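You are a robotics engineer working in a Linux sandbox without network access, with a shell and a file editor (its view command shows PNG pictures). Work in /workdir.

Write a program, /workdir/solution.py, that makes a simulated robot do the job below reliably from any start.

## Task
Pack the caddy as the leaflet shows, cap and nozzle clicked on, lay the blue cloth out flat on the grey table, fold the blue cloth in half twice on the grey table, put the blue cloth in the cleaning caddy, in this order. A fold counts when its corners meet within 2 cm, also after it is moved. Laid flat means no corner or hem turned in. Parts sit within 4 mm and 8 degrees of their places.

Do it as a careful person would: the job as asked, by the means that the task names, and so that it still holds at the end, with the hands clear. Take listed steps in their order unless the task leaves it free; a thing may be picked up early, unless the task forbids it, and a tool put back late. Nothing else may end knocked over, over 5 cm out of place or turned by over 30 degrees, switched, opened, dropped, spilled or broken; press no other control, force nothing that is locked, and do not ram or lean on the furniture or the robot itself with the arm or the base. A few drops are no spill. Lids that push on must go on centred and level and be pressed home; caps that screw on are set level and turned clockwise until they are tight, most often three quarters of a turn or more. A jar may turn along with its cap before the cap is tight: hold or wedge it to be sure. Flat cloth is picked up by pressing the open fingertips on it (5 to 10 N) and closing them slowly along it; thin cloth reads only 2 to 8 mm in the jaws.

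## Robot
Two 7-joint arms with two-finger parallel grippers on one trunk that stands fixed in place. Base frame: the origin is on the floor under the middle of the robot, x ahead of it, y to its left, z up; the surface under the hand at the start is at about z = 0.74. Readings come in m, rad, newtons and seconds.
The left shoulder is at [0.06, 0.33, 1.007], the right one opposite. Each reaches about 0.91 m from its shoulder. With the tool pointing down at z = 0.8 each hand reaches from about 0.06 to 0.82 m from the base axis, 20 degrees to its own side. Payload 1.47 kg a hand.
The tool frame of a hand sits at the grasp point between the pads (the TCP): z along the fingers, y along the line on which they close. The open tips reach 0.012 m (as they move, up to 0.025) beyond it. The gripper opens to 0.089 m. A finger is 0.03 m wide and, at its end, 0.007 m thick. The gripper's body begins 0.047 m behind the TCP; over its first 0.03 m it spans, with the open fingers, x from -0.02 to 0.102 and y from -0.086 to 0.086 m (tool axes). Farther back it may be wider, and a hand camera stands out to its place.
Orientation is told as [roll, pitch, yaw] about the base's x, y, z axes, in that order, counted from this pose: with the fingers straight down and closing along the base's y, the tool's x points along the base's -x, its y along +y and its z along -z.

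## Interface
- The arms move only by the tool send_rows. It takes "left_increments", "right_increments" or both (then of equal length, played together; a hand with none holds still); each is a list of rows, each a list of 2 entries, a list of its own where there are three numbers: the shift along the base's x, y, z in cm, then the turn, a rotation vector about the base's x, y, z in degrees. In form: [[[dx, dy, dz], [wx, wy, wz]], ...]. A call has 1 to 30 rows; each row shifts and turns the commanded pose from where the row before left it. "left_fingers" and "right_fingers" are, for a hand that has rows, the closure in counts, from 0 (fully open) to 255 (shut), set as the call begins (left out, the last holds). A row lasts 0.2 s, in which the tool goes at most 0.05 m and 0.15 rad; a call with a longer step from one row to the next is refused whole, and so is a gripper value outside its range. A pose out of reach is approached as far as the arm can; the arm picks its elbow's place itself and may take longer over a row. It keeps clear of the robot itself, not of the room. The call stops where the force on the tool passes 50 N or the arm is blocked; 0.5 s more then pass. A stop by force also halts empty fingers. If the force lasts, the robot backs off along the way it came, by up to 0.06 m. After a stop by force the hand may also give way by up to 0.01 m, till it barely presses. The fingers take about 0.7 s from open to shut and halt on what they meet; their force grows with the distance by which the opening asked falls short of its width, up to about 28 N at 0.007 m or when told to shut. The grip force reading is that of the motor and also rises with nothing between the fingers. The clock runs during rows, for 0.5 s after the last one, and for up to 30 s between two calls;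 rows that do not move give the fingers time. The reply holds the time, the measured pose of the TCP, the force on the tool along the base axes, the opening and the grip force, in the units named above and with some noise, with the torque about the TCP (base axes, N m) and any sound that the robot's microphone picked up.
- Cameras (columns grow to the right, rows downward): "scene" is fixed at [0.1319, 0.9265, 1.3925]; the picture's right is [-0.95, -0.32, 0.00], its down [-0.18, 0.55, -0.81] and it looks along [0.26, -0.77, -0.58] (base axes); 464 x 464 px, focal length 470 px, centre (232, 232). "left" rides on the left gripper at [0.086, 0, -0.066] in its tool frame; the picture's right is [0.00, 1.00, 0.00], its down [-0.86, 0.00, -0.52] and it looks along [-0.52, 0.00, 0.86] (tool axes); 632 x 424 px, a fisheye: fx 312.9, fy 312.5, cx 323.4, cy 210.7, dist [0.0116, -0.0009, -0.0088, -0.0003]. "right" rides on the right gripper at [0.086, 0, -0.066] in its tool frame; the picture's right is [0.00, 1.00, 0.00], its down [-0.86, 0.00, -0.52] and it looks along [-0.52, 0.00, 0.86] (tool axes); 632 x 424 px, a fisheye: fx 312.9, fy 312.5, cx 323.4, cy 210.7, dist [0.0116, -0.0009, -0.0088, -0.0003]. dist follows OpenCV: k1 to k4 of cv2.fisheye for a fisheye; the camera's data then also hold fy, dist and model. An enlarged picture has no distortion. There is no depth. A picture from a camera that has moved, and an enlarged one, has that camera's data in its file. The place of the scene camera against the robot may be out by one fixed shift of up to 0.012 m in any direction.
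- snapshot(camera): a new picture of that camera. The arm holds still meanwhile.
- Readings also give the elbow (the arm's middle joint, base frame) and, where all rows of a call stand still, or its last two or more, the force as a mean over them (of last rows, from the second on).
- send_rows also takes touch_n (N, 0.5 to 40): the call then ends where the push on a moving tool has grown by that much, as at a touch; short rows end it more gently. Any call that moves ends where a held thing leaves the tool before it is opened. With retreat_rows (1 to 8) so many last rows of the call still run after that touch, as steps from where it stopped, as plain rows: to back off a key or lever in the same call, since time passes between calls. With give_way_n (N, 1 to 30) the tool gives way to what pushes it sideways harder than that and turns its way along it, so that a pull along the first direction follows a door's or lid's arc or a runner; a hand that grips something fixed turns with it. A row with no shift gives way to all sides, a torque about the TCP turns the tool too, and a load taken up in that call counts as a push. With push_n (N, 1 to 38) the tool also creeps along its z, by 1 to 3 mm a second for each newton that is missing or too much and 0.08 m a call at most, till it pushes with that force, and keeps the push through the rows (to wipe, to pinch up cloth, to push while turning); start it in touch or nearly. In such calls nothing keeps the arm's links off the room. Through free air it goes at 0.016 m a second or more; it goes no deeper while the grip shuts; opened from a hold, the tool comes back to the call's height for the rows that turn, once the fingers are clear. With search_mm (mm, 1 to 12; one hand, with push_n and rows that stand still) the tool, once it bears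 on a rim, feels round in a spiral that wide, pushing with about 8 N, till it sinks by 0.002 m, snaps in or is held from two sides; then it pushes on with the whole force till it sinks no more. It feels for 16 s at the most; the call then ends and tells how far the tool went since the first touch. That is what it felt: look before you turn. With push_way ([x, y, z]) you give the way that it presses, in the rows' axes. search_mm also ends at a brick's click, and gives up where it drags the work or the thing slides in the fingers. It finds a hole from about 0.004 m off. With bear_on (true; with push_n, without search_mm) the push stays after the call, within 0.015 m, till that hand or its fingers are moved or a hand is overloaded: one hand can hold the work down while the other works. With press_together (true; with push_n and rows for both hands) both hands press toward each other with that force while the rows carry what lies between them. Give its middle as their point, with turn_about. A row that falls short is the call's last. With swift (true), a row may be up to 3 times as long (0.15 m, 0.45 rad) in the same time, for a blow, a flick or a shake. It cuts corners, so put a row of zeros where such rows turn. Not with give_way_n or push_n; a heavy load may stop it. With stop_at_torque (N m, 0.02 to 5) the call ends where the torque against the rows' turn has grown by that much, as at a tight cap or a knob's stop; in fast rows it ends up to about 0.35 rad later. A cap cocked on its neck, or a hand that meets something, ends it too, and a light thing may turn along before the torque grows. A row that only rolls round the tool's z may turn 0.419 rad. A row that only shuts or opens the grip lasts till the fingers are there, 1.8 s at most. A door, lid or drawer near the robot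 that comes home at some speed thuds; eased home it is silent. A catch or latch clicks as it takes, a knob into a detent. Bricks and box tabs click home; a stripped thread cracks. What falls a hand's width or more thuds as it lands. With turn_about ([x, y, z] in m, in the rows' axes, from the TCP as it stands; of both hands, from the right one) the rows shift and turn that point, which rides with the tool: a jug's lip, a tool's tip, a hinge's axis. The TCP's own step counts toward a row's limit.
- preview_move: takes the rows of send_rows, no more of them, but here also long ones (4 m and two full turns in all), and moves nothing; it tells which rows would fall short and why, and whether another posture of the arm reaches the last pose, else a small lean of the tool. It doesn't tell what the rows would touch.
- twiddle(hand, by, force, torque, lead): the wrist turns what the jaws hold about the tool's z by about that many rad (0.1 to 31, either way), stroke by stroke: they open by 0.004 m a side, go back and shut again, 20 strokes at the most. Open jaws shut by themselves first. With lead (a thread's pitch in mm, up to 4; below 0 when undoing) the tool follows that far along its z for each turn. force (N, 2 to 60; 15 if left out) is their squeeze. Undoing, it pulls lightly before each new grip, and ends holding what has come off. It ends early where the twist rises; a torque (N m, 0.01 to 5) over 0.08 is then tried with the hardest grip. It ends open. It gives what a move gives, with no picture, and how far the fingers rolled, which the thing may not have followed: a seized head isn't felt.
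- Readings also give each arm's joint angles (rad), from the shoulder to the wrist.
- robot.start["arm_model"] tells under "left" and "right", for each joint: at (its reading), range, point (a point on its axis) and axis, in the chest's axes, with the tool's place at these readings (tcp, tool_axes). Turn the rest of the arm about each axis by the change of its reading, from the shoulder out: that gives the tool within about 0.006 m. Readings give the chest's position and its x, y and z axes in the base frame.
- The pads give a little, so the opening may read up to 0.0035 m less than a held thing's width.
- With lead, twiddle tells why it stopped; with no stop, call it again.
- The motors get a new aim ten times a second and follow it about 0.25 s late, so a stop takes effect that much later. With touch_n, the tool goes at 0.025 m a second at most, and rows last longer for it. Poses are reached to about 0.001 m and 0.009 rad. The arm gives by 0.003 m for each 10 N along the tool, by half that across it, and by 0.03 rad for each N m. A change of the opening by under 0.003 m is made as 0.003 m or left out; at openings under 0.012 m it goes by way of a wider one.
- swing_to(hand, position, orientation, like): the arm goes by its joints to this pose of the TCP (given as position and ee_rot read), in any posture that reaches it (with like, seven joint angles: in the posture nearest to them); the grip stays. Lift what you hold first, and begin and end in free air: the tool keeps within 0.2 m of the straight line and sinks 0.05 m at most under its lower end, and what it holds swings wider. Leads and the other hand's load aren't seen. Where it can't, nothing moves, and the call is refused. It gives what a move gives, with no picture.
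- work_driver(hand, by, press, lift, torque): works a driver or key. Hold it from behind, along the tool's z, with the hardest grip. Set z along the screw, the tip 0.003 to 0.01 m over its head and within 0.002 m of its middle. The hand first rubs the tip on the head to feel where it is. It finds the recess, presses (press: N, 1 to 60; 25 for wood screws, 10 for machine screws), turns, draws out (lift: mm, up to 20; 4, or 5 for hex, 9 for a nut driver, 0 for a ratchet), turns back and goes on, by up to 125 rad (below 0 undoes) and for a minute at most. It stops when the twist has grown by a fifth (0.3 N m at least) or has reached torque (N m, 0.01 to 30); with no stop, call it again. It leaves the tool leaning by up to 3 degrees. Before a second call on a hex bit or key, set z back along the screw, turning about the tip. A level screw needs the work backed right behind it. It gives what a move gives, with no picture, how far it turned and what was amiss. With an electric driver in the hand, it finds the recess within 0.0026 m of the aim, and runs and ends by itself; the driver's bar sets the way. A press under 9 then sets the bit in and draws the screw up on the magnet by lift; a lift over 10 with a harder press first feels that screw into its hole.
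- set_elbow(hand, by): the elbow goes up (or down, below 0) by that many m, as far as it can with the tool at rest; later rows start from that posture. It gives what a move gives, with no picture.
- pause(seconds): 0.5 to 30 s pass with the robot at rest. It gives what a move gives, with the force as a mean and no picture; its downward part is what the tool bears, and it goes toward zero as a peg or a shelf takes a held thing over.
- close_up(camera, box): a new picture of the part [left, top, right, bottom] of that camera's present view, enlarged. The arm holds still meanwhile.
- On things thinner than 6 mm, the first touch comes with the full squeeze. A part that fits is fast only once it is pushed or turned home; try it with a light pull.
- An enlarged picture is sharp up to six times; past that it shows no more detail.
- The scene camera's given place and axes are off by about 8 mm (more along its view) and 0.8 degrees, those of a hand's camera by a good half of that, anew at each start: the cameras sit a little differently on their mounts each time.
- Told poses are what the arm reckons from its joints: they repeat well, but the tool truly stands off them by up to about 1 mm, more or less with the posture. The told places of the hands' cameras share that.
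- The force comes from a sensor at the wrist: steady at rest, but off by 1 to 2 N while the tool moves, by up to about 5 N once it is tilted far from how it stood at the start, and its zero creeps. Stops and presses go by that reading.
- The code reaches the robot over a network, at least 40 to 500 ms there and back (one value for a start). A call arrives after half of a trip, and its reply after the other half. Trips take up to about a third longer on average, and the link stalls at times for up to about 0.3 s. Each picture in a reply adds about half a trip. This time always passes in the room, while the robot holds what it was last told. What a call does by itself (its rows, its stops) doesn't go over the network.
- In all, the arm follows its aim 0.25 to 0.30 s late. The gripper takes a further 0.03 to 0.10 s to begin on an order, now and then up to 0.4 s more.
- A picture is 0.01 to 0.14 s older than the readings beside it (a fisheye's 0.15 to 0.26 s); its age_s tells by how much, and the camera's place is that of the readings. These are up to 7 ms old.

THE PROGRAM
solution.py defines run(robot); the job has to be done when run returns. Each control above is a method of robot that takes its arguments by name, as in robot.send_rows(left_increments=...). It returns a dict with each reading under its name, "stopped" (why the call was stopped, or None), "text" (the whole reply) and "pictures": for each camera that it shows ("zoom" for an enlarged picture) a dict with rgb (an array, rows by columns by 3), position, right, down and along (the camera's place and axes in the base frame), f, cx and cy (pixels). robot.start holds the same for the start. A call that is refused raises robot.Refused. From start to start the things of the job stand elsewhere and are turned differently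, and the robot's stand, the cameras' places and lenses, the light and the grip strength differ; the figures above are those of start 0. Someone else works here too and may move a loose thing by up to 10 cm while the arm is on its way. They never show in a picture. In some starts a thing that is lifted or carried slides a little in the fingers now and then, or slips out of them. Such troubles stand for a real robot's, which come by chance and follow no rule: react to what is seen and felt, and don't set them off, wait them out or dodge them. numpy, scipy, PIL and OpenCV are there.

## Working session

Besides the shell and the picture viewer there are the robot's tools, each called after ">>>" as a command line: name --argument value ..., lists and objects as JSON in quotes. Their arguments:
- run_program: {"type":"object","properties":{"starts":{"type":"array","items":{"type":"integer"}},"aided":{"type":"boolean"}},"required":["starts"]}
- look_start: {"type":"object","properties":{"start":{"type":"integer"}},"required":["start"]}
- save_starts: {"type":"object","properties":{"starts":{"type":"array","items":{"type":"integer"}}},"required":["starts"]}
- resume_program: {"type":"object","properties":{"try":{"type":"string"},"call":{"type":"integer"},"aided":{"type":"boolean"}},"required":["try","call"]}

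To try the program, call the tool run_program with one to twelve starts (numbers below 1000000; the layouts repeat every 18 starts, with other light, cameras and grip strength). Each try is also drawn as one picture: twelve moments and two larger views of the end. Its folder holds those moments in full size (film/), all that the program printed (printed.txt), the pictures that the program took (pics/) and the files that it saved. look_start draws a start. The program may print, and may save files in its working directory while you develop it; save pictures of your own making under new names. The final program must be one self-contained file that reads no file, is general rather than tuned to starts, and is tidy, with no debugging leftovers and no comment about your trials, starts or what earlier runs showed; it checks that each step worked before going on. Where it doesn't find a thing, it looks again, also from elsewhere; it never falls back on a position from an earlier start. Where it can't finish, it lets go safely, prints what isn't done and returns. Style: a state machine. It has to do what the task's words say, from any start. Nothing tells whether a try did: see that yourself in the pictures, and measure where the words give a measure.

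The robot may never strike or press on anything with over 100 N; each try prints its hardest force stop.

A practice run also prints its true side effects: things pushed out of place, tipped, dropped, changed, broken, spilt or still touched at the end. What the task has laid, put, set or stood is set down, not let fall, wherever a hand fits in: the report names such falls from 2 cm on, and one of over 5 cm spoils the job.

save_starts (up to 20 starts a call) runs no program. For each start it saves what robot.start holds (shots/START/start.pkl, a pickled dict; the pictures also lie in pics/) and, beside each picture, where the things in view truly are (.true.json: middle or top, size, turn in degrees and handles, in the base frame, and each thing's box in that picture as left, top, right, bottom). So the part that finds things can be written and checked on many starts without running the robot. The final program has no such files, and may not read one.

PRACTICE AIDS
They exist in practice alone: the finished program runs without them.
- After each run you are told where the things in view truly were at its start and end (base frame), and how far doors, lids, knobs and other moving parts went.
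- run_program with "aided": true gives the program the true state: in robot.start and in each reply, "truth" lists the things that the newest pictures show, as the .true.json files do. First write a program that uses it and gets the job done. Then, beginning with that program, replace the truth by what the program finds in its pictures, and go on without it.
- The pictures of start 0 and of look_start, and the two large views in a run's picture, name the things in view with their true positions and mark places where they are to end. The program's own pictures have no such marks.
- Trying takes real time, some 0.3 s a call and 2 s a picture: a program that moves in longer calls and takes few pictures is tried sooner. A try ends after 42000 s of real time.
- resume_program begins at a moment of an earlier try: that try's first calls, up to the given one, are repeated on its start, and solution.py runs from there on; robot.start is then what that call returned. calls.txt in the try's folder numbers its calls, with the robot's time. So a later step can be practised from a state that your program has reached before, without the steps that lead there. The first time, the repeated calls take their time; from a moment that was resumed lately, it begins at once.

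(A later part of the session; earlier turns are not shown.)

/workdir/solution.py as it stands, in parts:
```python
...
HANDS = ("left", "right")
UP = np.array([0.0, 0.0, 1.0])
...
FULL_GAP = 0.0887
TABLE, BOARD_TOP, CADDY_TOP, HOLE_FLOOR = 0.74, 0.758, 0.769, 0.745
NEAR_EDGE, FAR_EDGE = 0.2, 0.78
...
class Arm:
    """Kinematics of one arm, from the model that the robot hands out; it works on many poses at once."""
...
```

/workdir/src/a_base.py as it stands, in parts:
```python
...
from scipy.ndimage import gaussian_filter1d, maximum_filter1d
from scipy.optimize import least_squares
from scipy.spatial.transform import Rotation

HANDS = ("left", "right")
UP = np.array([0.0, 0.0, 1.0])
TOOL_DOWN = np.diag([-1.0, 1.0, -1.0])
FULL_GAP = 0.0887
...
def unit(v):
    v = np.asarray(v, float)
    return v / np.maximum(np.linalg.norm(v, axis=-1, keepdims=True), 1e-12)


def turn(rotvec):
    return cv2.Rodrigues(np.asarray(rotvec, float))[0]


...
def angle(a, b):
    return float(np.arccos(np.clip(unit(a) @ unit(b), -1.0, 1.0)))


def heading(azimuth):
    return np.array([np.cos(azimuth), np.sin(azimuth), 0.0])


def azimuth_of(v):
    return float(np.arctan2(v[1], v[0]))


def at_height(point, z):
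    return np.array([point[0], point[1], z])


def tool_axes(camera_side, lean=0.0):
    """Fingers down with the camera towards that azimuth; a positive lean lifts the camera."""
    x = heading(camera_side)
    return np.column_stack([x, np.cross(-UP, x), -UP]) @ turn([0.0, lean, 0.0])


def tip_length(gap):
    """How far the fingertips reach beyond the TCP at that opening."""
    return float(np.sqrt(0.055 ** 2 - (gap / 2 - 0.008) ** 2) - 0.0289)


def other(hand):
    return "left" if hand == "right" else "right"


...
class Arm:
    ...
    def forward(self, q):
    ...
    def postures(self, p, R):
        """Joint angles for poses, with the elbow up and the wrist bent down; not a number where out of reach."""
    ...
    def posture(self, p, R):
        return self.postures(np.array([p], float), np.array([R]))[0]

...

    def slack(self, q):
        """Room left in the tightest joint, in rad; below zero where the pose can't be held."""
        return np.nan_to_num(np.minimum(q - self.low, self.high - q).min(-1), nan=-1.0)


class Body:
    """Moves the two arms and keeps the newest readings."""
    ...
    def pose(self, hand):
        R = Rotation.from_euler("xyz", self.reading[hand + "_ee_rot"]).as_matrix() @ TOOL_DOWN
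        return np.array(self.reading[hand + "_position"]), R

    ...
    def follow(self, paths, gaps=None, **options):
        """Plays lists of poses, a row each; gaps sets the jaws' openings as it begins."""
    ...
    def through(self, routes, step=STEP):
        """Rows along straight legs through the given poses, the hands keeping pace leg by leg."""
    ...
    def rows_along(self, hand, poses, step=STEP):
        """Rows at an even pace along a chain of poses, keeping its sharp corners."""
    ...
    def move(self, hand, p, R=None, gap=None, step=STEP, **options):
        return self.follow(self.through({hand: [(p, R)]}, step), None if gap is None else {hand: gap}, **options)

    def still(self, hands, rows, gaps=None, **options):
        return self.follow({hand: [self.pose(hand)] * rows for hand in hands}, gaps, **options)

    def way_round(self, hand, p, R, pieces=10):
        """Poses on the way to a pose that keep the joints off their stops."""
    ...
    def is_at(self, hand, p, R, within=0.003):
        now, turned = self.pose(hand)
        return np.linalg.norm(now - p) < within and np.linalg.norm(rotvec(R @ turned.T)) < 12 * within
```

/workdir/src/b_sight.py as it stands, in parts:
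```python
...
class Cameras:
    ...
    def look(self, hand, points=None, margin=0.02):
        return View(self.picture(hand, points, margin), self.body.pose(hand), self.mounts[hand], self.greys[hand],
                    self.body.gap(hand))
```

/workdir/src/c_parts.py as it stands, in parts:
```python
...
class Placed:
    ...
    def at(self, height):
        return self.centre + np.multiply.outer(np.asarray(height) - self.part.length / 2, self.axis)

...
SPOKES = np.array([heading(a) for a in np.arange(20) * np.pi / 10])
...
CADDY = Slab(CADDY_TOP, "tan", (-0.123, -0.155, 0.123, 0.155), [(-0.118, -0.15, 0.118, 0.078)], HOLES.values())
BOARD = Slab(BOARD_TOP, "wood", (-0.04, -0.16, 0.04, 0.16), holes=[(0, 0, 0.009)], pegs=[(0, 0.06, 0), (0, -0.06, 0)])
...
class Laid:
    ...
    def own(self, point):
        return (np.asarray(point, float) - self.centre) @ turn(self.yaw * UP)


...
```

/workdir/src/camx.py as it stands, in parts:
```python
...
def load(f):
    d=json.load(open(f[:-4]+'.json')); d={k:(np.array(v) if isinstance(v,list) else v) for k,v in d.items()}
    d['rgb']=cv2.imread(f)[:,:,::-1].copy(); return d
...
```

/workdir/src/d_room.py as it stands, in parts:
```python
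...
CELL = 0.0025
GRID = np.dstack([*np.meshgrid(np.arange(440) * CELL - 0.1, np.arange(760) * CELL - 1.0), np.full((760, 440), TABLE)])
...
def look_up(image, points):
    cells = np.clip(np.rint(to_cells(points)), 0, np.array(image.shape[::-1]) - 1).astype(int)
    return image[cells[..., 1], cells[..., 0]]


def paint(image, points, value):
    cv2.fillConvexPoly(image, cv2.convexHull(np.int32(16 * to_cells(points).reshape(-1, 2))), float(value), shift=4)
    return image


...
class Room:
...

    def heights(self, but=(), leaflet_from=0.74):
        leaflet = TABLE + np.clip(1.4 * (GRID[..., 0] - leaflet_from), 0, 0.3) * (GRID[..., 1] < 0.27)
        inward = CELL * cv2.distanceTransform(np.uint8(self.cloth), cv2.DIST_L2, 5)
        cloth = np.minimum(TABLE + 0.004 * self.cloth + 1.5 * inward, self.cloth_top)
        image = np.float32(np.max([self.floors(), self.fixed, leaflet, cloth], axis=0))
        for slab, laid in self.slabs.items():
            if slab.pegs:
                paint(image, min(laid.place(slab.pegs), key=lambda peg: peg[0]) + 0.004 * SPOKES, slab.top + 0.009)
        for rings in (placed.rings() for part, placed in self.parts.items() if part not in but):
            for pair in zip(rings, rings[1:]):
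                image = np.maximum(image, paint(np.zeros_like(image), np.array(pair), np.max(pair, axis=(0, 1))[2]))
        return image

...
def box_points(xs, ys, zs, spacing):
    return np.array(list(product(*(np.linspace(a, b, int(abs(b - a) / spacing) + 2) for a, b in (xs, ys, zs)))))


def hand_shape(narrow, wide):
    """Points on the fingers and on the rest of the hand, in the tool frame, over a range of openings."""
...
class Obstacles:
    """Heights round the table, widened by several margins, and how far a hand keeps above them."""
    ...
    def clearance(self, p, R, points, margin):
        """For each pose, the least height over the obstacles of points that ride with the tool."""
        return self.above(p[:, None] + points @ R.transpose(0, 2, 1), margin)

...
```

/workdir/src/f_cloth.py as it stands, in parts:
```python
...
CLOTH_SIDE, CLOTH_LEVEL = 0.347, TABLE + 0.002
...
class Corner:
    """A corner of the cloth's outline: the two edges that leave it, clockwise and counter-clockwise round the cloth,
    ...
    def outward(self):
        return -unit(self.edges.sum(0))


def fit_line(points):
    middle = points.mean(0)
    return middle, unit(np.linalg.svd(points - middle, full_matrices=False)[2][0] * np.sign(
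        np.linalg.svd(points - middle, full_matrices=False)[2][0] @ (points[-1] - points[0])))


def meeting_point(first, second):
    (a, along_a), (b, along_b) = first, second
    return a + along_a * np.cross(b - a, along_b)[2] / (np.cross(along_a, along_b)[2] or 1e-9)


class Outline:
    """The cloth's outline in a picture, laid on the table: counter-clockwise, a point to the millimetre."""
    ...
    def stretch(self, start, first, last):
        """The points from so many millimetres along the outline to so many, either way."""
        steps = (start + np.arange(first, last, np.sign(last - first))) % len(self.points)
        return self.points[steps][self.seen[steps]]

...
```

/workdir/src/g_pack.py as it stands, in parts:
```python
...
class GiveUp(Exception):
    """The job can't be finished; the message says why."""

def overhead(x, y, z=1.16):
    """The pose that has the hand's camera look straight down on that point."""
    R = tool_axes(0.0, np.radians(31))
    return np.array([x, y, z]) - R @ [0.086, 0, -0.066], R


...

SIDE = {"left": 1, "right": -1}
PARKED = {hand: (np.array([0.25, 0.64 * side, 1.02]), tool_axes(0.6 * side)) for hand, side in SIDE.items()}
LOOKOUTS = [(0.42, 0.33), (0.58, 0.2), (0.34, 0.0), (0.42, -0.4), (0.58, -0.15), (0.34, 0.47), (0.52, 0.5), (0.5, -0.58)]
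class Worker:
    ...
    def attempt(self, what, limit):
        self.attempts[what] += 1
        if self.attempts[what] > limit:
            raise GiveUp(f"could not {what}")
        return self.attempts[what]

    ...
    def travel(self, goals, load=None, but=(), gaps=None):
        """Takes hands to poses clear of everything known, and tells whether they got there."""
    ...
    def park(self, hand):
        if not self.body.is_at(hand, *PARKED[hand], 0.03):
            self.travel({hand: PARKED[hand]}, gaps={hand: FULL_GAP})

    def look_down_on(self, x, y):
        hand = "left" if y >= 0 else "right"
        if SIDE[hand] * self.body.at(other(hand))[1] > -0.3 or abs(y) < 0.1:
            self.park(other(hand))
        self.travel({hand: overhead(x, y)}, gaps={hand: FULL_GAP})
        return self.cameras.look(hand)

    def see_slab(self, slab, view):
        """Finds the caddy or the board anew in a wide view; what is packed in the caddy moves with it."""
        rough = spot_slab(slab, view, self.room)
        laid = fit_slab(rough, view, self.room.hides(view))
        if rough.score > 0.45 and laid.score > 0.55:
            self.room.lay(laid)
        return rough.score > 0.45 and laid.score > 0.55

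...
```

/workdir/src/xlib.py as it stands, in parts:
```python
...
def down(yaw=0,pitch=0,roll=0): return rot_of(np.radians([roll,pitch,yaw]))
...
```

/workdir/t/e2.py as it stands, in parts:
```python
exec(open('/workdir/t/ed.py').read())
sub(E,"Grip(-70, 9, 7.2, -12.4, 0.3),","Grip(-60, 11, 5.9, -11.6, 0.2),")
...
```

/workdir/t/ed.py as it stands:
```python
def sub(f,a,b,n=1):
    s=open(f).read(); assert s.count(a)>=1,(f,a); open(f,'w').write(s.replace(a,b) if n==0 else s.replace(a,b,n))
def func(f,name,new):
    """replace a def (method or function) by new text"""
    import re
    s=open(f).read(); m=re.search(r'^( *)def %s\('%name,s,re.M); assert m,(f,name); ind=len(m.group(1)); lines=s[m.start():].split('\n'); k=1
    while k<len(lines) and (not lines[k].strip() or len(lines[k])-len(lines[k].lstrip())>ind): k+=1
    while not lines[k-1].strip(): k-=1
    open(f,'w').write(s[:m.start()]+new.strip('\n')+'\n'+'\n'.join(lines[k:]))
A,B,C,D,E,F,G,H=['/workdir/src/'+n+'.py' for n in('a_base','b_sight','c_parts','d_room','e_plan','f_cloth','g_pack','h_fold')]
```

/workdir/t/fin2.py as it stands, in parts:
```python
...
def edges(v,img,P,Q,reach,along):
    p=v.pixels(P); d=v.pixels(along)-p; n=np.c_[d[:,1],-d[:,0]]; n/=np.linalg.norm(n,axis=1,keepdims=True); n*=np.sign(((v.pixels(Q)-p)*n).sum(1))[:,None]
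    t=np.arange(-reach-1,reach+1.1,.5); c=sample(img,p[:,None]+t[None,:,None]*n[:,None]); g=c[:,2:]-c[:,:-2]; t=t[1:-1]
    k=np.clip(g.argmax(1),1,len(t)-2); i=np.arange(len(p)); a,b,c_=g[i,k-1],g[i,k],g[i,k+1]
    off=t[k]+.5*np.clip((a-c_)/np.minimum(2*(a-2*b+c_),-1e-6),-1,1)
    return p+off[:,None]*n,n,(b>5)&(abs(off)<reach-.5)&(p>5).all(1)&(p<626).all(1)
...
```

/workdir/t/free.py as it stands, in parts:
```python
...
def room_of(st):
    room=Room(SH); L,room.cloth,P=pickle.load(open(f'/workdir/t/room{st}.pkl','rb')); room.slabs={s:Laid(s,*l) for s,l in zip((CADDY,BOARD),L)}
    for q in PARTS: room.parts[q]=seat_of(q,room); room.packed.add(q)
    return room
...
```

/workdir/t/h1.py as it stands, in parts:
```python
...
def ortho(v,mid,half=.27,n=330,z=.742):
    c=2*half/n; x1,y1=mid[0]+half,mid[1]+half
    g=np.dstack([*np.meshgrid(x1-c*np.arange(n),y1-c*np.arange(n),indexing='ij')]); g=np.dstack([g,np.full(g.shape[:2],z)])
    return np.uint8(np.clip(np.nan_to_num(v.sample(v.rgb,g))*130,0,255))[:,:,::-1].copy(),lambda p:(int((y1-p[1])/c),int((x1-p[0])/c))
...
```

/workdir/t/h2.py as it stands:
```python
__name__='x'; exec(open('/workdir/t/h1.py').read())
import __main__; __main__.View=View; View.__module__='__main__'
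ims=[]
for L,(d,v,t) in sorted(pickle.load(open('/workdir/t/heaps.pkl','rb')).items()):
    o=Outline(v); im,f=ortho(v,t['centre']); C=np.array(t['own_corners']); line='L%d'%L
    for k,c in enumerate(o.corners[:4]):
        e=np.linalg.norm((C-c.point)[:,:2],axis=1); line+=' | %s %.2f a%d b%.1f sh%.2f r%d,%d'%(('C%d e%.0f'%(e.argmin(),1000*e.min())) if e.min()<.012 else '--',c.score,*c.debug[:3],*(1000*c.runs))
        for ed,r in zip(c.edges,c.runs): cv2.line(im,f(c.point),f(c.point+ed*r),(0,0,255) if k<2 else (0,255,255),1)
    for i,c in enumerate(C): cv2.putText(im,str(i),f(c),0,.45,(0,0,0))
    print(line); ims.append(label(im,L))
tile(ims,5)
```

```bash
cd /workdir
python3 - <<'EOF'
exec(open('/workdir/t/ed.py').read())
sub(G,'''def overhead(x, y, z=1.16):
    """The pose that has the hand's camera look straight down on that point."""
    R = tool_axes(0.0, np.radians(31))''','''def overhead(x, y, z=1.16, lean=31):
    """The pose that has the hand's camera over that point; at the usual lean it looks straight down."""
    R = tool_axes(0.0, np.radians(lean))''')
sub(G,'''SIDE = {"left": 1, "right": -1}\n''','')
sub(A,'''HANDS = ("left", "right")\n''','''HANDS = ("left", "right")\nSIDE = {"left": 1, "right": -1}\n''')
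sub(A,'from scipy.optimize import least_squares\n','')
sub(D,'''    def heights(self, but=(), leaflet_from=0.74):
''','''    def heights(self, but=(), leaflet_from=0.74, with_cloth=True):
''')
sub(D,'''self.cloth + 1.5 * inward, self.cloth_top)''','''self.cloth + 1.5 * inward, self.cloth_top if with_cloth else TABLE)''')
sub(A,'''    def slack(self, q):''','''    def spine(self, q):
        """Points along the arm from the shoulder to the wrist."""
        joints = self.forward(np.nan_to_num(q))[2]
        return np.concatenate([np.linspace(joints[:, a], joints[:, b], 6, axis=1) for a, b in ((0, 3), (3, 5))], axis=1)

    def slack(self, q):''')
func(F,'fit_line','''
def fit_line(points):
    """A point on the best line through the points, and its direction from the first to the last."""
    middle = points.mean(0)
    along = np.linalg.svd(points - middle, full_matrices=False)[2][0]
    return middle, along if along @ (points[-1] - points[0]) > 0 else -along
''')
sub(F,'''        return -unit(self.edges.sum(0))
''','''        return -unit(self.edges.sum(0))

    def hem(self, direction):
        """Of its two edges the one that runs most nearly that way, and that edge's outward normal."""
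        along = self.edges[(self.edges @ direction).argmax()]
        return along, np.cross(along, UP) * np.sign(np.cross(along, UP) @ self.outward)
''')
s=open(F).read()
s+='''
    def index_of(self, point):
        return int(np.linalg.norm(self.points - point, axis=1).argmin())

    def corner_near(self, point, outward, within):
        """The best corner near that point which faces about that way."""
        near = [corner for corner in self.corners
                if np.linalg.norm((corner.point - point)[:2]) < within and angle(corner.outward, outward) < 0.7]
        return max(near, key=lambda corner: corner.score - 25 * np.linalg.norm((corner.point - point)[:2]), default=None)

    @cached_property
    def quad(self):
        """The outline taken as four straight sides, if it is all in view."""
        if self.area < 0.01 or self.seen.mean() < 0.9:
            return None
        box = cv2.boxPoints(cv2.minAreaRect(np.float32(self.points[:, :2])))
        ends = np.sort([(self.points[:, :2] @ way).argmax() for way in box - box.mean(0)])
        lengths = (np.roll(ends, -1) - ends) % len(self.points)
        sides = [self.stretch(end, 3, max(length - 3, 4)) for end, length in zip(ends, lengths)]
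        if min(len(side) for side in sides) < 60:
            return None
        lines = [fit_line(side[len(side) // 8:-len(side) // 8]) for side in sides]
        points = np.array([meeting_point(lines[i - 1], lines[i]) for i in range(4)])
        dents = [np.cross(along, side - middle)[:, 2].max() for side, (middle, along) in zip(sides, lines)]
        return Quad(points, self.points[ends], np.array(dents))


@dataclass
class Quad:
    """Four sides, counter-clockwise: where they meet, the outline's tips there, and how far each is dented."""
    points: np.ndarray
    tips: np.ndarray
    dents: np.ndarray

    @property
    def centre(self):
        return self.points.mean(0)

    @property
    def lengths(self):
        return np.linalg.norm(np.roll(self.points, -1, 0) - self.points, axis=1)

    def corner(self, direction):
        """The corner that lies most nearly that way from the middle."""
        i = int((unit(self.points - self.centre) @ direction).argmax())
        return Corner(self.points[i], unit(self.points[[i - 1, (i + 1) % 4]] - self.points[i]), np.zeros(2), 1.0)

    def normal(self, direction):
        """The outward normal of the side that faces most nearly that way."""
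        normals = unit(np.cross(np.roll(self.points, -1, 0) - self.points, UP))
        return normals[(normals @ direction).argmax()]

    def measures(self, long, short, within):
        expected = np.array([long, short] * 2)
        return min(np.abs(self.lengths - sides).max() for sides in (expected, expected[::-1])) < within

    @property
    def is_flat(self):
        return self.measures(CLOTH_SIDE, CLOTH_SIDE, 0.016) and self.dents.max() < 0.011


# ---------------------------------------------------------------- how to handle the cloth

HANG, LOW = 1.12, TABLE + 0.0275
LAYING = [(-0.2335, HANG), (-0.2235, 1.085), (-0.1735, 1.045), (0.0915, 0.82), (0.1315, 0.804)]
HALVING = [(0, HANG + 0.005), (0, HANG - 0.002), (-0.01, 1.085), (-0.06, 1.045), (-0.2, 0.915), (-0.16, 0.885),
           (-0.12, 0.845)]
TAKE_FROM_SIDE, TAKE_APART = 0.014, 0.127
STOWING = [(-0.16, 1.04), (-0.16, 1.0), (-0.13, 0.975), (-0.07, 0.94), (0.088, 0.825), (0.118, 0.8)]


@dataclass
class Hem:
    """A hem stretched between the hands: a point that its middle passes over, the direction to the left hand,
    its outward normal, and half the distance between the hands."""
    middle: np.ndarray
    line: np.ndarray
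    out: np.ndarray
    half: float = 0.157

    def routes(self, stations):
        """Both hands' poses, cameras inward, at stations given as (distance outward, height)."""
        return {hand: [(at_height(self.middle + side * self.half * self.line + along * self.out, z),
                        tool_axes(azimuth_of(-side * self.line))) for along, z in stations] for hand, side in SIDE.items()}

    def border(self, first, last):
        """Points round the ground that the cloth covers between two stations."""
        points = box_points((first, last), (-CLOTH_SIDE / 2, CLOTH_SIDE / 2), (0, 0), 0.02)
        return self.middle + points @ [self.out, self.line, UP]


def pinch_pose(point, along, out, gap=0.04, outside=0.005, camera=1):
    """Fingers astride the hem that leaves a corner that way, the outer one on the table."""
    return at_height(point + 0.018 * along - (gap / 2 - outside) * out, LOW), tool_axes(azimuth_of(camera * along))


def by_tip(tip, R, gap, side):
    """The tool's place when the end of the pad on that side is at the tip."""
    return tip - tip_length(gap) * R[:, 2] - gap / 2 * R[:, 1] * np.sign(R[:, 1] @ side)


def side_by_side(corner, end, open_side):
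    """For each hand, its place on the end of a strip and its camera's direction, away from the other hand."""
    first = "left" if open_side[1] > 0 else "right"
    return {first: (corner - TAKE_FROM_SIDE * open_side, open_side),
            other(first): (corner - (TAKE_FROM_SIDE + TAKE_APART) * open_side, -open_side)}


class ClothPlanner:
    """Chooses where on the table the cloth is handled, and from which side."""

    def __init__(self, body, room):
        self.arms, self.room = body.arms, room
        heights = room.heights(with_cloth=False)
        self.obstacles = Obstacles(heights)
        bare = np.uint8((heights < TABLE + 0.004) & (GRID[..., 0] < FAR_EDGE - 0.05))
        self.free = CELL * (cv2.distanceTransform(bare, cv2.DIST_L2, 5) - cv2.distanceTransform(1 - bare, cv2.DIST_L2, 5))

    def ease(self, options, gap=0.05, apart=0.0):
        """For each option, a route for each hand in it: the joints' slack, less where a hand comes too near something
        or the arms too near each other; below zero it can't be done."""
        fingers, rest = hand_shape(0.0, gap)
        eases, spines = [], []
        for hand in options[0]:
            p, R = (np.array(column) for column in zip(*(pose for option in options for pose in option[hand])))
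            q = self.arms[hand].postures(p, R)
            clear = np.minimum(self.obstacles.clearance(p + 0.004 * UP, R, fingers, 0.0025) + 0.02 * (p[:, 2] < CADDY_TOP + 0.04) * 0,
                               self.obstacles.clearance(p, R, rest, 0.008))
            ease = np.where(clear > 0, np.minimum(self.arms[hand].slack(q), 0.3), -0.5).reshape(len(options), -1)
            wraps = (np.abs(np.diff(q[:, 6].reshape(ease.shape), axis=1)) > np.pi).any(1)
            eases.append(np.where(wraps, -0.5, ease.min(1)))
            spines.append(self.arms[hand].spine(q))
        if len(spines) == 2:
            distances = np.linalg.norm(spines[0][:, :, None] - spines[1][:, None], axis=-1)
            eases.append(8 * (distances.reshape(len(options), -1).min(1) - apart))
        return np.min(eases, axis=0)

    def room_for(self, points):
        return float(look_up(self.free, points).min())

    def flat_place(self, way):
        """Where to lay the cloth, away from the robot (1) or towards it (-1), and how much room it has there."""
        hems = [Hem(np.array([x, y, TABLE]), heading(yaw + np.pi / 2), way * heading(yaw)) for x, y, yaw in
                product(np.arange(0.43, 0.545, 0.01), np.arange(-0.13, 0.17, 0.005), np.radians(range(-24, 25, 6)))]
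        rooms = np.array([self.room_for(hem.border(-0.19, 0.18)) for hem in hems])
        merits = np.minimum(rooms, 0.035) - [0.08 * abs(hem.middle[0] - 0.46) + 0.03 * abs(hem.middle[1])
                                             + 0.015 * abs(hem.line[0]) for hem in hems]
        best = np.argsort(-merits)[:60]
        eases = self.ease([hems[i].routes(LAYING[::2] + [(0.185, 0.804)]) for i in best])
        i = best[np.argmax(merits[best] + 0.04 * eases - (eases < 0.03))]
        return hems[i], rooms[i]

    def strip_place(self, near):
        """Where the open side of the once folded cloth is to lie, so that the hands can then work side by side."""
        hems = []
        for x, y, turned in product(np.arange(0.41, 0.5, 0.02), near[1] + np.arange(-0.1, 0.101, 0.02),
                                    np.radians([-82, -76, -70, 70, 76, 82])):
            out = -heading(turned)
            hems.append(Hem(np.array([x, y, TABLE]) + CLOTH_SIDE / 4 * out, heading(turned + np.pi / 2), out))
        rooms = np.array([self.room_for(hem.border(-0.2, 0.02)) for hem in hems])
        best = np.argsort(-np.minimum(rooms, 0.03), kind="stable")[:max((rooms > 0.02).sum(), 30)]
        hems, rooms = [hems[i] for i in best], rooms[best]
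        halving = self.ease([hem.routes(HALVING[::2] + [(0.01, 0.81)]) for hem in hems], apart=0.145)
        quartering = self.ease([{hand: [(at_height(place + along * hem.line, z), tool_axes(azimuth_of(camera)))
                                        for along, z in ((-0.16, LOW), (0, 0.89), (0.19, LOW + 0.01))]
                                 for hand, (place, camera) in side_by_side(hem.middle, hem.line, hem.out).items()}
                                for hem in hems])
        merits = np.minimum(halving, quartering) + 8 * np.minimum(rooms, 0.03) + [0.04 * (hem.out[1] < 0) for hem in hems]
        return hems[merits.argmax()]
'''
open(F,'w').write(s)
sub(F," + 0.02 * (p[:, 2] < CADDY_TOP + 0.04) * 0,",",")
EOF
cat > src/h_fold.py <<'EOF'


# ---------------------------------------------------------------- folding the cloth

class Folder(Packer):
    """The states that lay the cloth flat, fold it twice and put it in the caddy."""

    def __init__(self, robot):
        super().__init__(robot)
        self.hem = self.quad = self.grips = None
        self.cloth_centre, self.misleading, self.done = np.array([0.44, 0.0, TABLE]), [], []

    def after_packing(self):
        self.done.append("pack the caddy")
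        if self.room.cloth.any():
            self.cloth_centre = GRID[self.room.cloth].mean(0)
        return self.find_corners

    def go(self, routes, step=Body.STEP, gap=None, **options):
        gaps = None if gap is None else dict.fromkeys(routes, gap)
        return self.body.follow(self.body.through(routes, step), gaps, **options)

    def shift(self, hands, shifts, step=Body.STEP, gap=None, **options):
        """Moves the hands through places that are given from where each of them is."""
        return self.go({hand: [(self.body.at(hand) + shift, None) for shift in shifts] for hand in hands}, step, gap, **options)

    def holds_cloth(self, hands):
        return all(self.body.gap(hand) > 0.0008 for hand in hands)

    def planner(self):
        return ClothPlanner(self.body, self.room)

    def outline(self, hand, point, radius):
        return Outline(self.cameras.look(hand, point + radius * SPOKES, 0.0))

    def note_cloth(self, outline):
        """Takes the cloth's place from an outline, and tells whether that is where it was expected."""
        before = self.cloth_centre
        if outline.area > 0.005:
            self.cloth_centre = at_height(outline.points.mean(0), TABLE)
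            self.room.cloth = paint(np.zeros(GRID.shape[:2], np.float32), outline.points, 1) > 0
        return outline.area > 0.005 and np.linalg.norm(self.cloth_centre - before) < 0.06

    def look_at_folded(self, radius):
        """The cloth's four sides as seen from straight above; the other hand meanwhile looks where the caddy is."""
        for _ in range(3):
            x, y, _ = self.cloth_centre
            caddy = self.room.slabs[CADDY].centre
            self.travel({"left": overhead(x, y, 0.99 + radius, 20), "right": overhead(caddy[0], min(caddy[1], y - 0.33))},
                        gaps=dict.fromkeys(HANDS, FULL_GAP))
            outline = self.outline("left", self.cloth_centre, radius)
            if outline.seen.mean() < 0.9:
                outline = Outline(self.cameras.look("left"))
            if self.note_cloth(outline):
                break
        self.see_slab(CADDY, self.cameras.look("right"))
        return outline.quad

    def hover(self, poses, gap=FULL_GAP):
        return self.travel({hand: (at_height(p, 0.86), R) for hand, (p, R) in poses.items()}, gaps=dict.fromkeys(poses, gap))

    def see_corner(self, hand, corner, within=0.025):
        return self.outline(hand, corner.point, within + 0.045).corner_near(corner.point, corner.outward, within)

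    def find_corners(self):
        """Looks at the crumpled cloth from both sides, and picks two corners that seem to share a hem."""
        self.attempt("find two corners of the cloth", 12)
        x, y, _ = self.cloth_centre
        self.room.cloth_top = TABLE + 0.075
        self.travel({hand: overhead(x, y + 0.15 * side, 1.14, 22) for hand, side in SIDE.items()},
                    gaps=dict.fromkeys(HANDS, FULL_GAP))
        wide = {hand: self.cameras.look(hand) for hand in HANDS}
        self.see_slab(CADDY, wide["right"])
        self.see_slab(BOARD, wide["left"])
        whole = max((Outline(view) for view in wide.values()), key=lambda outline: outline.area)
        if not self.note_cloth(whole):
            return self.find_corners if whole.area > 0.005 else self.find_cloth
        planner = self.planner()
        places = {way: planner.flat_place(way) for way in (1, -1)}
        if places[1][1] < 0.006 and self.attempts["make room for the cloth"] < 1:
            return self.widen_gap
        outlines = {hand: Outline(self.cameras.look(hand, whole.points[::10], 0.02)) for hand in HANDS}
        pairs = [(self.pair_merit(outlines, left, right, way), way, {"left": left, "right": right})
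                 for left, right, way in product(*(outlines[hand].corners[:7] for hand in HANDS), places)]
        for merit, way, corners in sorted(pairs, key=lambda pair: -pair[0])[:8]:
            grips = {hand: (corner, corner.edges[int(SIDE[hand] * way < 0)]) for hand, corner in corners.items()}
            hang = replace(places[way][0], half=0.135).routes(LAYING[:1])
            routes = {hand: [pinch_pose(corner.point, *corner.hem(along))] + hang[hand] for hand, (corner, along) in grips.items()}
            if merit > -1.5 and planner.ease([routes], 0.04, 0.12)[0] > 0.02:
                self.hem, self.grips = places[way][0], grips
                return self.lay_out
        self.grips = {hand: outline.corners for hand, outline in outlines.items()}
        return self.drag_cloth

    def pair_merit(self, outlines, left, right, way):
        """How likely two corners are the ends of one hem that runs round the far (1) or the near side (-1)."""
        outline = outlines["left"]
        hem = way * (outline.index_of(left.point) - outline.index_of(right.point)) % len(outline.points) / 1000
        apart = left.point - right.point
        if np.linalg.norm(apart) < 0.14 or not 0.16 < hem < 0.45 or apart[1] < 0.03:
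            return -9.0
        tried = sum(np.linalg.norm(corner.point - point) < 0.015 for corner in (left, right) for point in self.misleading)
        return left.score + right.score - 12 * max(abs(hem - 0.31) - 0.045, 0) - 0.5 * (way < 0) - 0.5 * tried

    def find_cloth(self):
        x, y = LOOKOUTS[self.attempt("find the cloth", 6) % len(LOOKOUTS)]
        self.note_cloth(Outline(self.look_down_on(x, y)))
        return self.find_corners

    def widen_gap(self):
        """Pushes the end of the board that is in the cloth's way a little aside."""
        self.attempt("make room for the cloth", 1)
        board = self.room.slabs[BOARD]
        x, y, _ = board.own(min(self.room.slabs[CADDY].place(CADDY.outline), key=lambda corner: -corner[1]))
        ends = [board.place([0, along, 0]) for along in (0.11, -0.11)]
        self.push_board(np.sign(x), (0.11, -0.11)[int(np.argmin([end[1] for end in ends]))], 0.012 + 0.05)
        return self.find_corners

    def push_board(self, side, along, distance):
        """Pushes against one of the board's long sides with the shut fingers of the left hand."""
        board, arm = self.room.slabs[BOARD], self.body.arms["left"]
        p, push = at_height(board.place([side * 0.056, along, 0]), TABLE + 0.032), -side * heading(board.yaw)
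        R = max((tool_axes(board.yaw + flip * np.pi / 2) for flip in (1, -1)), key=lambda R: arm.slack(arm.posture(p, R)))
        self.park("right")
        self.travel({"left": (p + 0.035 * UP, R)}, gaps={"left": 0})
        if not self.body.move("left", p, R, step=0.005, touch_n=4)["stopped"]:
            self.body.move("left", p + distance * push, R, step=0.005, touch_n=15)
        self.shift(["left"], [-0.008 * push, 0.06 * UP - 0.008 * push])

    def pinch(self, grips):
        """Pinches the hem beside each of these corners after a close look; gives the corners that are then held."""
        held = {}
        for gap, outside in ((0.04, 0.005), (0.05, 0.01), (0.06, 0.01)):
            todo = {hand: grip for hand, grip in grips.items() if hand not in held}
            if not todo:
                break
            self.hover({hand: pinch_pose(corner.point, *corner.hem(along)) for hand, (corner, along) in todo.items()})
            seen = {hand: self.see_corner(hand, corner, 0.04 if gap > 0.04 else 0.025) for hand, (corner, _) in todo.items()}
            if None in seen.values():
                self.misleading += [todo[hand][0].point for hand in todo if seen[hand] is None]
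                break
            grips = grips | {hand: (seen[hand], along) for hand, (_, along) in todo.items()}
            poses = {hand: pinch_pose(seen[hand].point, *seen[hand].hem(todo[hand][1]), gap, outside) for hand in todo}
            self.go({hand: [(p + 0.06 * UP, R), (p + 0.03 * UP, R), (p + 0.008 * UP, R)] for hand, (p, R) in poses.items()},
                    0.02, gap)
            self.go({hand: [pose] * 3 for hand, pose in poses.items()}, push_n=7)
            self.shift(todo, [0.0005 * UP] * 2, gap=0)
            held |= {hand: seen[hand] for hand in todo if self.holds_cloth([hand])}
            missed = [hand for hand in todo if hand not in held]
            if missed:
                self.shift(missed, [0.02 * UP, 0.06 * UP], 0.02)
        return held

    def let_cloth_go(self, hands, out):
        """Opens while moving outward, so that the pinched pleat unrolls."""
        self.shift(hands, [0.05 * out, 0.05 * out + 0.03 * UP], 0.025, 0.05)

    def lay_out(self):
        """Lifts the cloth by two corners till it hangs free, and draws it out over the table."""
        self.attempt("lay the cloth flat", 7)
        held = self.pinch(self.grips)
        if len(held) < 2:
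            self.misleading += [corner.point for hand, (corner, _) in self.grips.items() if hand not in held]
            self.shift(HANDS, [np.zeros(3), 0.01 * UP, 0.05 * UP], 0.02, 0.04)
            return self.find_corners
        hang = replace(self.hem, half=0.135).routes(LAYING[:1])
        self.go({hand: [(self.body.at(hand) + 0.05 * UP, None)] + hang[hand] for hand in HANDS})
        self.go(replace(self.hem, half=0.175).routes(LAYING[:1]), touch_n=2)
        return self.draw_out

    def draw_out(self):
        self.hem.half = np.linalg.norm(self.body.at("left") - self.body.at("right")) / 2 - 0.002
        self.go(self.hem.routes(LAYING), 0.035)
        self.let_cloth_go(HANDS, self.hem.out)
        self.cloth_centre, self.misleading = self.hem.middle, []
        return self.check_flat

    def drag_cloth(self):
        """Drags the cloth a little way by one corner, so that others come to light or come free."""
        self.attempt("bring out two corners of the cloth", 4)
        planner, choices = self.planner(), []
        for hand, corners in self.grips.items():
            for corner, edge, way in product(corners[:4], (0, 1), SPOKES[::2]):
                p, R = pinch_pose(corner.point, *corner.hem(corner.edges[edge]))
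                end = at_height(p + 0.2 * way, 0.8)
                ease = planner.ease([{hand: [(p, R), (at_height(p, 0.86), R), (end + 0.05 * way, R)]}], 0.04)[0]
                room = min(planner.room_for(np.linspace(p, end, 5)[2:] + 0.03 * way), end[0] - NEAR_EDGE - 0.03, 0.06)
                merit = (corner.score + 12 * room + 2 * np.linalg.norm(end - self.cloth_centre) - 9 * (ease < 0.03)
                         - 0.5 * sum(np.linalg.norm(corner.point - point) < 0.015 for point in self.misleading))
                choices.append((merit, hand, corner, corner.edges[edge], way))
        if not choices or max(choice[0] for choice in choices) < -4:
            raise GiveUp("found no corner of the cloth to take")
        _, hand, corner, along, way = max(choices, key=lambda choice: choice[0])
        self.park(other(hand))
        if self.pinch({hand: (corner, along)}):
            self.shift([hand], [0.03 * UP, 0.06 * way + 0.09 * UP, 0.14 * way + 0.06 * UP, 0.2 * way + 0.025 * UP], 0.025)
            self.let_cloth_go([hand], 0.6 * corner.hem(along)[1])
            self.cloth_centre, self.misleading = self.cloth_centre + 0.08 * way, []
        else:
            self.misleading.append(corner.point)
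        return self.find_corners

    def check_flat(self):
        self.quad = self.look_at_folded(0.24)
        if self.quad is None or not self.quad.is_flat:
            return self.find_corners
        self.room.cloth_top = TABLE + 0.03
        self.done = self.done[:1] + ["lay the cloth flat"]
        return self.first_fold

    def first_fold(self):
        """Lifts the cloth by its near hem and lays half of it down, turned so that the hands can later take an end."""
        self.attempt("fold the cloth", 4)
        out = self.quad.normal(-heading(0))
        line, planner = np.cross(out, UP), self.planner()
        self.hem = planner.strip_place(self.quad.centre)
        corners = {hand: self.quad.corner(out + side * line) for hand, side in SIDE.items()}
        far = [self.quad.corner(side * line - out).point for side in SIDE.values()]
        self.shear = (corners["left"].point + corners["right"].point - far[0] - far[1]) @ unit(far[0] - far[1]) / 2
        held = self.pinch({hand: (corners[hand], -side * line) for hand, side in SIDE.items()})
        if len(held) < 2:
            self.shift(HANDS, [np.zeros(3), 0.01 * UP, 0.05 * UP], 0.02, 0.04)
            return self.check_flat
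        self.hem.half = np.linalg.norm(self.body.at("left") - self.body.at("right")) / 2
        lifted = Hem(self.quad.centre, line, out, self.hem.half)
        routes = {hand: [(self.body.at(hand) + 0.03 * UP, None)] + route
                  for hand, route in lifted.routes([(0.07, 1.0), (0.04, HANG + 0.01)]).items()}
        start, swing = lifted.middle + 0.04 * out, np.arcsin(np.cross(line, self.hem.line)[2])
        swing = swing if line @ self.hem.line > 0 else np.sign(swing) * np.pi - swing
        for share in np.linspace(0, 1, 7)[1:]:
            R = turn(share * swing * UP)
            turned = Hem(start + share * (self.hem.middle - start), R @ line, R @ out, self.hem.half)
            routes = {hand: routes[hand] + route for hand, route in turned.routes([(0, HANG + 0.01 - 0.005 * share)]).items()}
        self.go(routes, 0.035)
        self.body.still(HANDS, 2)
        self.go(self.hem.routes(HALVING[1:]), 0.03)
        return self.close_first_fold

    def close_first_fold(self):
        """Looks where the lower corners lie and brings the held ones down on them, sharing out the cloth's skew."""
        hem, targets = self.hem, {}
        for hand, side in SIDE.items():
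            expected = Corner(hem.middle + side * CLOTH_SIDE / 2 * hem.line, np.array([-hem.out, -side * hem.line]), np.zeros(2), 0)
            seen = self.see_corner(hand, expected, 0.045) or expected
            targets[hand] = seen.point + self.shear / 2 * (hem.line + side * hem.out)
        line = unit(at_height(targets["left"] - targets["right"], 0))
        self.hem = Hem((targets["left"] + targets["right"]) / 2, line, np.cross(line, UP) * np.sign(np.cross(line, UP) @ hem.out), hem.half)
        self.go(self.hem.routes([(-0.057, 0.825), (-0.045, 0.81)]), 0.02)
        self.let_cloth_go(HANDS, self.hem.out)
        self.cloth_centre = self.hem.middle - CLOTH_SIDE / 4 * self.hem.out
        return self.check_first_fold

    def check_first_fold(self):
        self.quad = self.look_at_folded(0.22)
        if self.quad is None or not self.quad.measures(CLOTH_SIDE, CLOTH_SIDE / 2, 0.025):
            return self.find_corners
        self.done = self.done[:2] + ["fold the cloth once"]
        return self.second_fold

    def second_fold(self):
        """Ploughs up both layers at the end where the lower one stands out, and turns that end over."""
        self.attempt("fold the cloth again", 5)
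        end = self.quad.normal(-np.copysign(1, self.shear) * self.hem.line)
        open_side, gap = self.quad.normal(self.hem.out), 0.048
        corner, target = self.quad.corner(open_side + 2 * end), self.quad.corner(open_side - 2 * end)
        across = np.cross(end, UP) * np.sign(np.cross(end, UP) @ open_side)
        lean = turn(np.radians(4) * np.cross(UP, end))

        def plough_poses(point):
            tips = {hand: (at_height(place + 0.005 * end, TABLE + 0.0003), lean @ tool_axes(azimuth_of(camera)))
                    for hand, (place, camera) in side_by_side(point, end, across).items()}
            return {hand: (by_tip(tip, R, gap, end), R) for hand, (tip, R) in tips.items()}

        poses = plough_poses(corner.point)
        first = next(iter(poses))
        self.hover({hand: (p + (0.02 if hand == first else 0.1) * R[:, 0], R) for hand, (p, R) in poses.items()})
        seen = self.see_corner(first, corner)
        if seen is None:
            return self.check_first_fold
        poses = plough_poses(corner.point + end * ((seen.point - corner.point) @ end) * 0)
        self.go({hand: [(p + 0.07 * UP, R), (p + 0.012 * UP, R), (p + 0.003 * UP, R)] for hand, (p, R) in poses.items()}, 0.025, gap)
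        if not all(self.body.is_at(hand, p + 0.003 * UP, R, 0.006) for hand, (p, R) in poses.items()):
            self.shift(HANDS, [0.08 * UP])
            return self.check_first_fold
        self.go({hand: [(p - 0.001 * UP, R)] * 3 for hand, (p, R) in poses.items()}, push_n=5)
        for share in (2 / 3, 1 / 3):
            self.shift(HANDS, [-gap / 6 * end], gap=share * gap, push_n=5)
        self.shift(HANDS, [-0.005 * end + 0.001 * UP] * 2, gap=0)
        if not self.holds_cloth(HANDS):
            self.shift(HANDS, [np.zeros(3), 0.02 * end + 0.01 * UP, 0.02 * end + 0.06 * UP], 0.02, 0.03)
            return self.check_first_fold
        self.grips = (first, corner, target, end, across)
        return self.close_second_fold

    def close_second_fold(self):
        first, corner, target, end, across = self.grips
        beside = (self.body.at(first) - corner.point) @ across

        def way_to(point):
            return at_height(point + 0.047 * end + beside * across - self.body.at(first), 0)

        way = way_to(target.point)
        self.shift(HANDS, [share * way + z * UP for share, z in ((0.02, 0.02), (0.2, 0.09), (0.5, 0.12), (0.8, 0.075))], 0.025)
        target = self.see_corner(first, target, 0.03) or target
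        self.lay_flap(way_to(target.point), end)
        self.cloth_centre = target.point + CLOTH_SIDE / 4 * (end - across)
        self.stack_side = unit(across - end)
        return self.check_second_fold

    def lay_flap(self, way, end):
        way = way + (0.781 - self.body.at("left")[2]) * UP
        self.shift(HANDS, [way + 0.012 * end + 0.015 * UP, way], 0.02)
        self.shift(HANDS, [-0.065 * end, -0.07 * end + 0.03 * UP], 0.02, 0.03)
        self.go({hand: [(self.body.at(hand) + 0.06 * self.body.pose(hand)[1][:, 0] + 0.07 * UP, None)] for hand in HANDS})

    def check_second_fold(self):
        self.quad = self.look_at_folded(0.15)
        if self.quad is None or not self.quad.measures(CLOTH_SIDE / 2, CLOTH_SIDE / 2, 0.025):
            return self.find_corners
        self.done = self.done[:3] + ["fold the cloth twice"]
        return self.take_folded

    def stowing(self, corner):
        """The poses that take the folded cloth by its open corner and draw it into the tray, corner first."""
        caddy, options = self.room.slabs[CADDY], []
        tray, p = caddy.place(CADDY.pockets[0].mean(0)), at_height(corner.point - 0.021 * corner.outward, TABLE + tip_length(0.07))
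        for camera, x, y in product((1, -1), repeat=3):
            way = unit(caddy.place([x, y, 0]) - caddy.centre)
            R, turned = tool_axes(azimuth_of(camera * corner.outward)), tool_axes(azimuth_of(camera * way))
            route = [(p, R), (at_height(p - 0.12 * corner.outward, STOWING[0][1]), R)]
            options.append(({"right": route + [(at_height(tray + along * way, z), turned) for along, z in STOWING]}, way, y))
        eases = self.planner().ease([routes for routes, _, _ in options], 0.06)
        routes, way, _ = options[int(np.argmax(eases + [0.1 * (y > 0) for _, _, y in options] * (eases > 0.05)))]
        return routes["right"], way

    def take_folded(self):
        """Pinches all four corners together from both sides."""
        self.attempt("pick up the folded cloth", 4)
        corner = self.quad.corner(self.stack_side)
        self.park("left")
        self.hover({"right": self.stowing(corner)[0][0]})
        seen = self.see_corner("right", corner)
        if seen is None:
            return self.check_second_fold
        route, way = self.stowing(corner)
        p, R = route[0]
        self.go({"right": [(p + 0.06 * UP, R), (p + 0.012 * UP, R), (p + 0.003 * UP, R)]}, 0.025, 0.07)
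        self.go({"right": [(p - 0.001 * UP, R)] * 3}, push_n=5)
        self.body.still(["right"], 2, {"right": 0.008}, push_n=5)
        self.go({"right": [(p + 0.03 * UP, R), (at_height(p - 0.08 * corner.outward, 0.91), R), route[1]]}, 0.03)
        self.grips = (route[2:], way)
        return self.stow_folded

    def stow_folded(self):
        route, way = self.grips
        self.body.follow({"right": self.body.rows_along("right", self.body.way_round("right", *route[0]), 0.035)})
        self.go({"right": route}, 0.025)
        self.shift(["right"], [0.01 * way, 0.01 * way + 0.03 * UP, 0.01 * way + 0.08 * UP], 0.025, 0.06)
        self.cloth_centre = self.room.slabs[CADDY].place(CADDY.pockets[0].mean(0))
        return self.check_stowed

    def check_stowed(self):
        route, way = self.grips
        self.outline("right", route[-1][0], 0.07)
        p = at_height(route[-1][0] - 0.007 * way, 0.777)
        self.go({"right": [(p + 0.045 * UP, None), (p, None), (p, None), (p + 0.1 * UP, None)]}, 0.02, 0)
        self.travel({"right": overhead(*self.cloth_centre[:2], 1.08, 20)}, gaps={"right": FULL_GAP})
        self.outline("right", self.cloth_centre, 0.17)
        self.done.append("put the cloth in the caddy")
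        return self.finish

    def finish(self):
        for hand in HANDS:
            self.park(hand)
EOF
cat > t/h4.py <<'EOF'
__name__='x'; exec(open('/workdir/t/free.py').read())
class B: arms={h:Arm(pickle.load(open('/workdir/shots/0/start.pkl','rb')),h) for h in HANDS}
for st in range(18):
    room=room_of(st); t=time.time(); P=ClothPlanner(B,room); line='L%d'%st
    for way in(1,-1):
        hem,r=P.flat_place(way); line+=' | %s yaw %d room %.0f ease %.2f'%(hem.middle[:2],np.degrees(azimuth_of(hem.line))-90,1000*r,P.ease([hem.routes(LAYING+[(.185,.804)])])[0])
        if way==1: c=hem.middle
    t1=time.time()-t; s=P.strip_place(c); line+=' | strip %s turn %d room %.0f ease %.2f  t %.1f %.1f'%((s.middle-.087*s.out)[:2].round(2),np.degrees(azimuth_of(-s.out)),1000*P.room_for(s.border(-.2,.02)),P.ease([s.routes(HALVING)],apart=.145)[0],t1,time.time()-t-t1)
    print(line)
EOF
python3 t/h4.py
```

```text
L0 | [ 0.46 -0.04] yaw 6 room 34 ease 0.30 | [ 0.46 -0.06] yaw 0 room 38 ease -1.00 | strip [ 0.43 -0.04] turn 82 room 52 ease 0.30  t 3.4 0.5
L1 | [0.46  0.085] yaw 0 room 35 ease 0.30 | [0.46  0.085] yaw 0 room 35 ease -1.00 | strip [0.41 0.02] turn -82 room 38 ease 0.30  t 3.2 0.3
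L2 | [0.46 0.03] yaw 0 room 33 ease 0.30 | [0.46 0.03] yaw 0 room 33 ease -1.00 | strip [ 0.43 -0.03] turn 82 room 40 ease 0.30  t 2.7 0.4
L3 | [ 0.46  -0.015] yaw -12 room 35 ease 0.30 | [ 0.46 -0.03] yaw 0 room 35 ease -1.00 | strip [ 0.43 -0.03] turn 82 room 99 ease 0.30  t 2.7 0.4
L4 | [0.46  0.115] yaw 0 room 36 ease 0.30 | [0.46  0.115] yaw 0 room 36 ease -1.00 | strip [0.43 0.05] turn -82 room 31 ease 0.30  t 3.1 0.5
L5 | [0.46  0.055] yaw 0 room 37 ease 0.30 | [0.46  0.055] yaw 0 room 39 ease -1.00 | strip [ 0.41 -0.  ] turn 82 room 34 ease 0.30  t 3.0 0.5
L6 | [0.46 0.  ] yaw 0 room 42 ease 0.30 | [0.46 0.  ] yaw 0 room 40 ease -1.00 | strip [ 0.43 -0.04] turn 82 room 86 ease 0.30  t 2.8 0.5
L7 | [0.46 0.  ] yaw 0 room 58 ease 0.30 | [0.46 0.  ] yaw 0 room 50 ease -1.00 | strip [ 0.43 -0.04] turn 82 room 109 ease 0.30  t 2.8 0.6
L8 | [0.47 0.  ] yaw 0 room -8 ease 0.30 | [0.46 0.  ] yaw 0 room -8 ease -1.00 | strip [ 0.43 -0.02] turn 82 room 27 ease 0.30  t 2.8 0.2
L9 | [0.46 0.  ] yaw 0 room 58 ease 0.30 | [0.46 0.  ] yaw 0 room 50 ease -1.00 | strip [ 0.43 -0.04] turn 82 room 109 ease 0.30  t 3.2 0.6
L10 | [0.46 0.  ] yaw 0 room 45 ease 0.30 | [0.46 0.  ] yaw 0 room 43 ease -1.00 | strip [ 0.43 -0.04] turn 82 room 109 ease 0.30  t 3.1 0.6
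L11 | [0.46 0.  ] yaw 0 room 58 ease 0.30 | [0.46 0.  ] yaw 0 room 50 ease -1.00 | strip [ 0.43 -0.04] turn 82 room 109 ease 0.30  t 3.1 0.5
L12 | [0.46 0.  ] yaw 0 room 56 ease 0.30 | [0.46 0.  ] yaw 0 room 50 ease -1.00 | strip [ 0.43 -0.04] turn 82 room 83 ease 0.30  t 2.7 0.5
L13 | [0.46  0.035] yaw 6 room 31 ease 0.30 | [0.45  0.035] yaw 6 room 31 ease -1.00 | strip [ 0.41 -0.  ] turn 82 room 32 ease 0.30  t 2.7 0.5
L14 | [0.46 0.09] yaw 0 room 36 ease 0.30 | [0.46 0.09] yaw 0 room 36 ease -1.00 | strip [0.41 0.01] turn -82 room 31 ease 0.30  t 3.8 0.4
L15 | [ 0.46  -0.015] yaw 0 room 37 ease 0.30 | [ 0.46  -0.015] yaw 0 room 38 ease -1.00 | strip [ 0.43 -0.03] turn 82 room 110 ease 0.30  t 2.8 0.6
L16 | [0.46 0.  ] yaw 0 room 58 ease 0.30 | [0.46 0.  ] yaw 0 room 50 ease -1.00 | strip [ 0.43 -0.04] turn 82 room 98 ease 0.30  t 2.9 0.6
L17 | [0.46 0.  ] yaw 0 room 50 ease 0.30 | [0.46 0.  ] yaw 0 room 50 ease -1.00 | strip [ 0.43 -0.04] turn 82 room 109 ease 0.30  t 2.9 0.7
```

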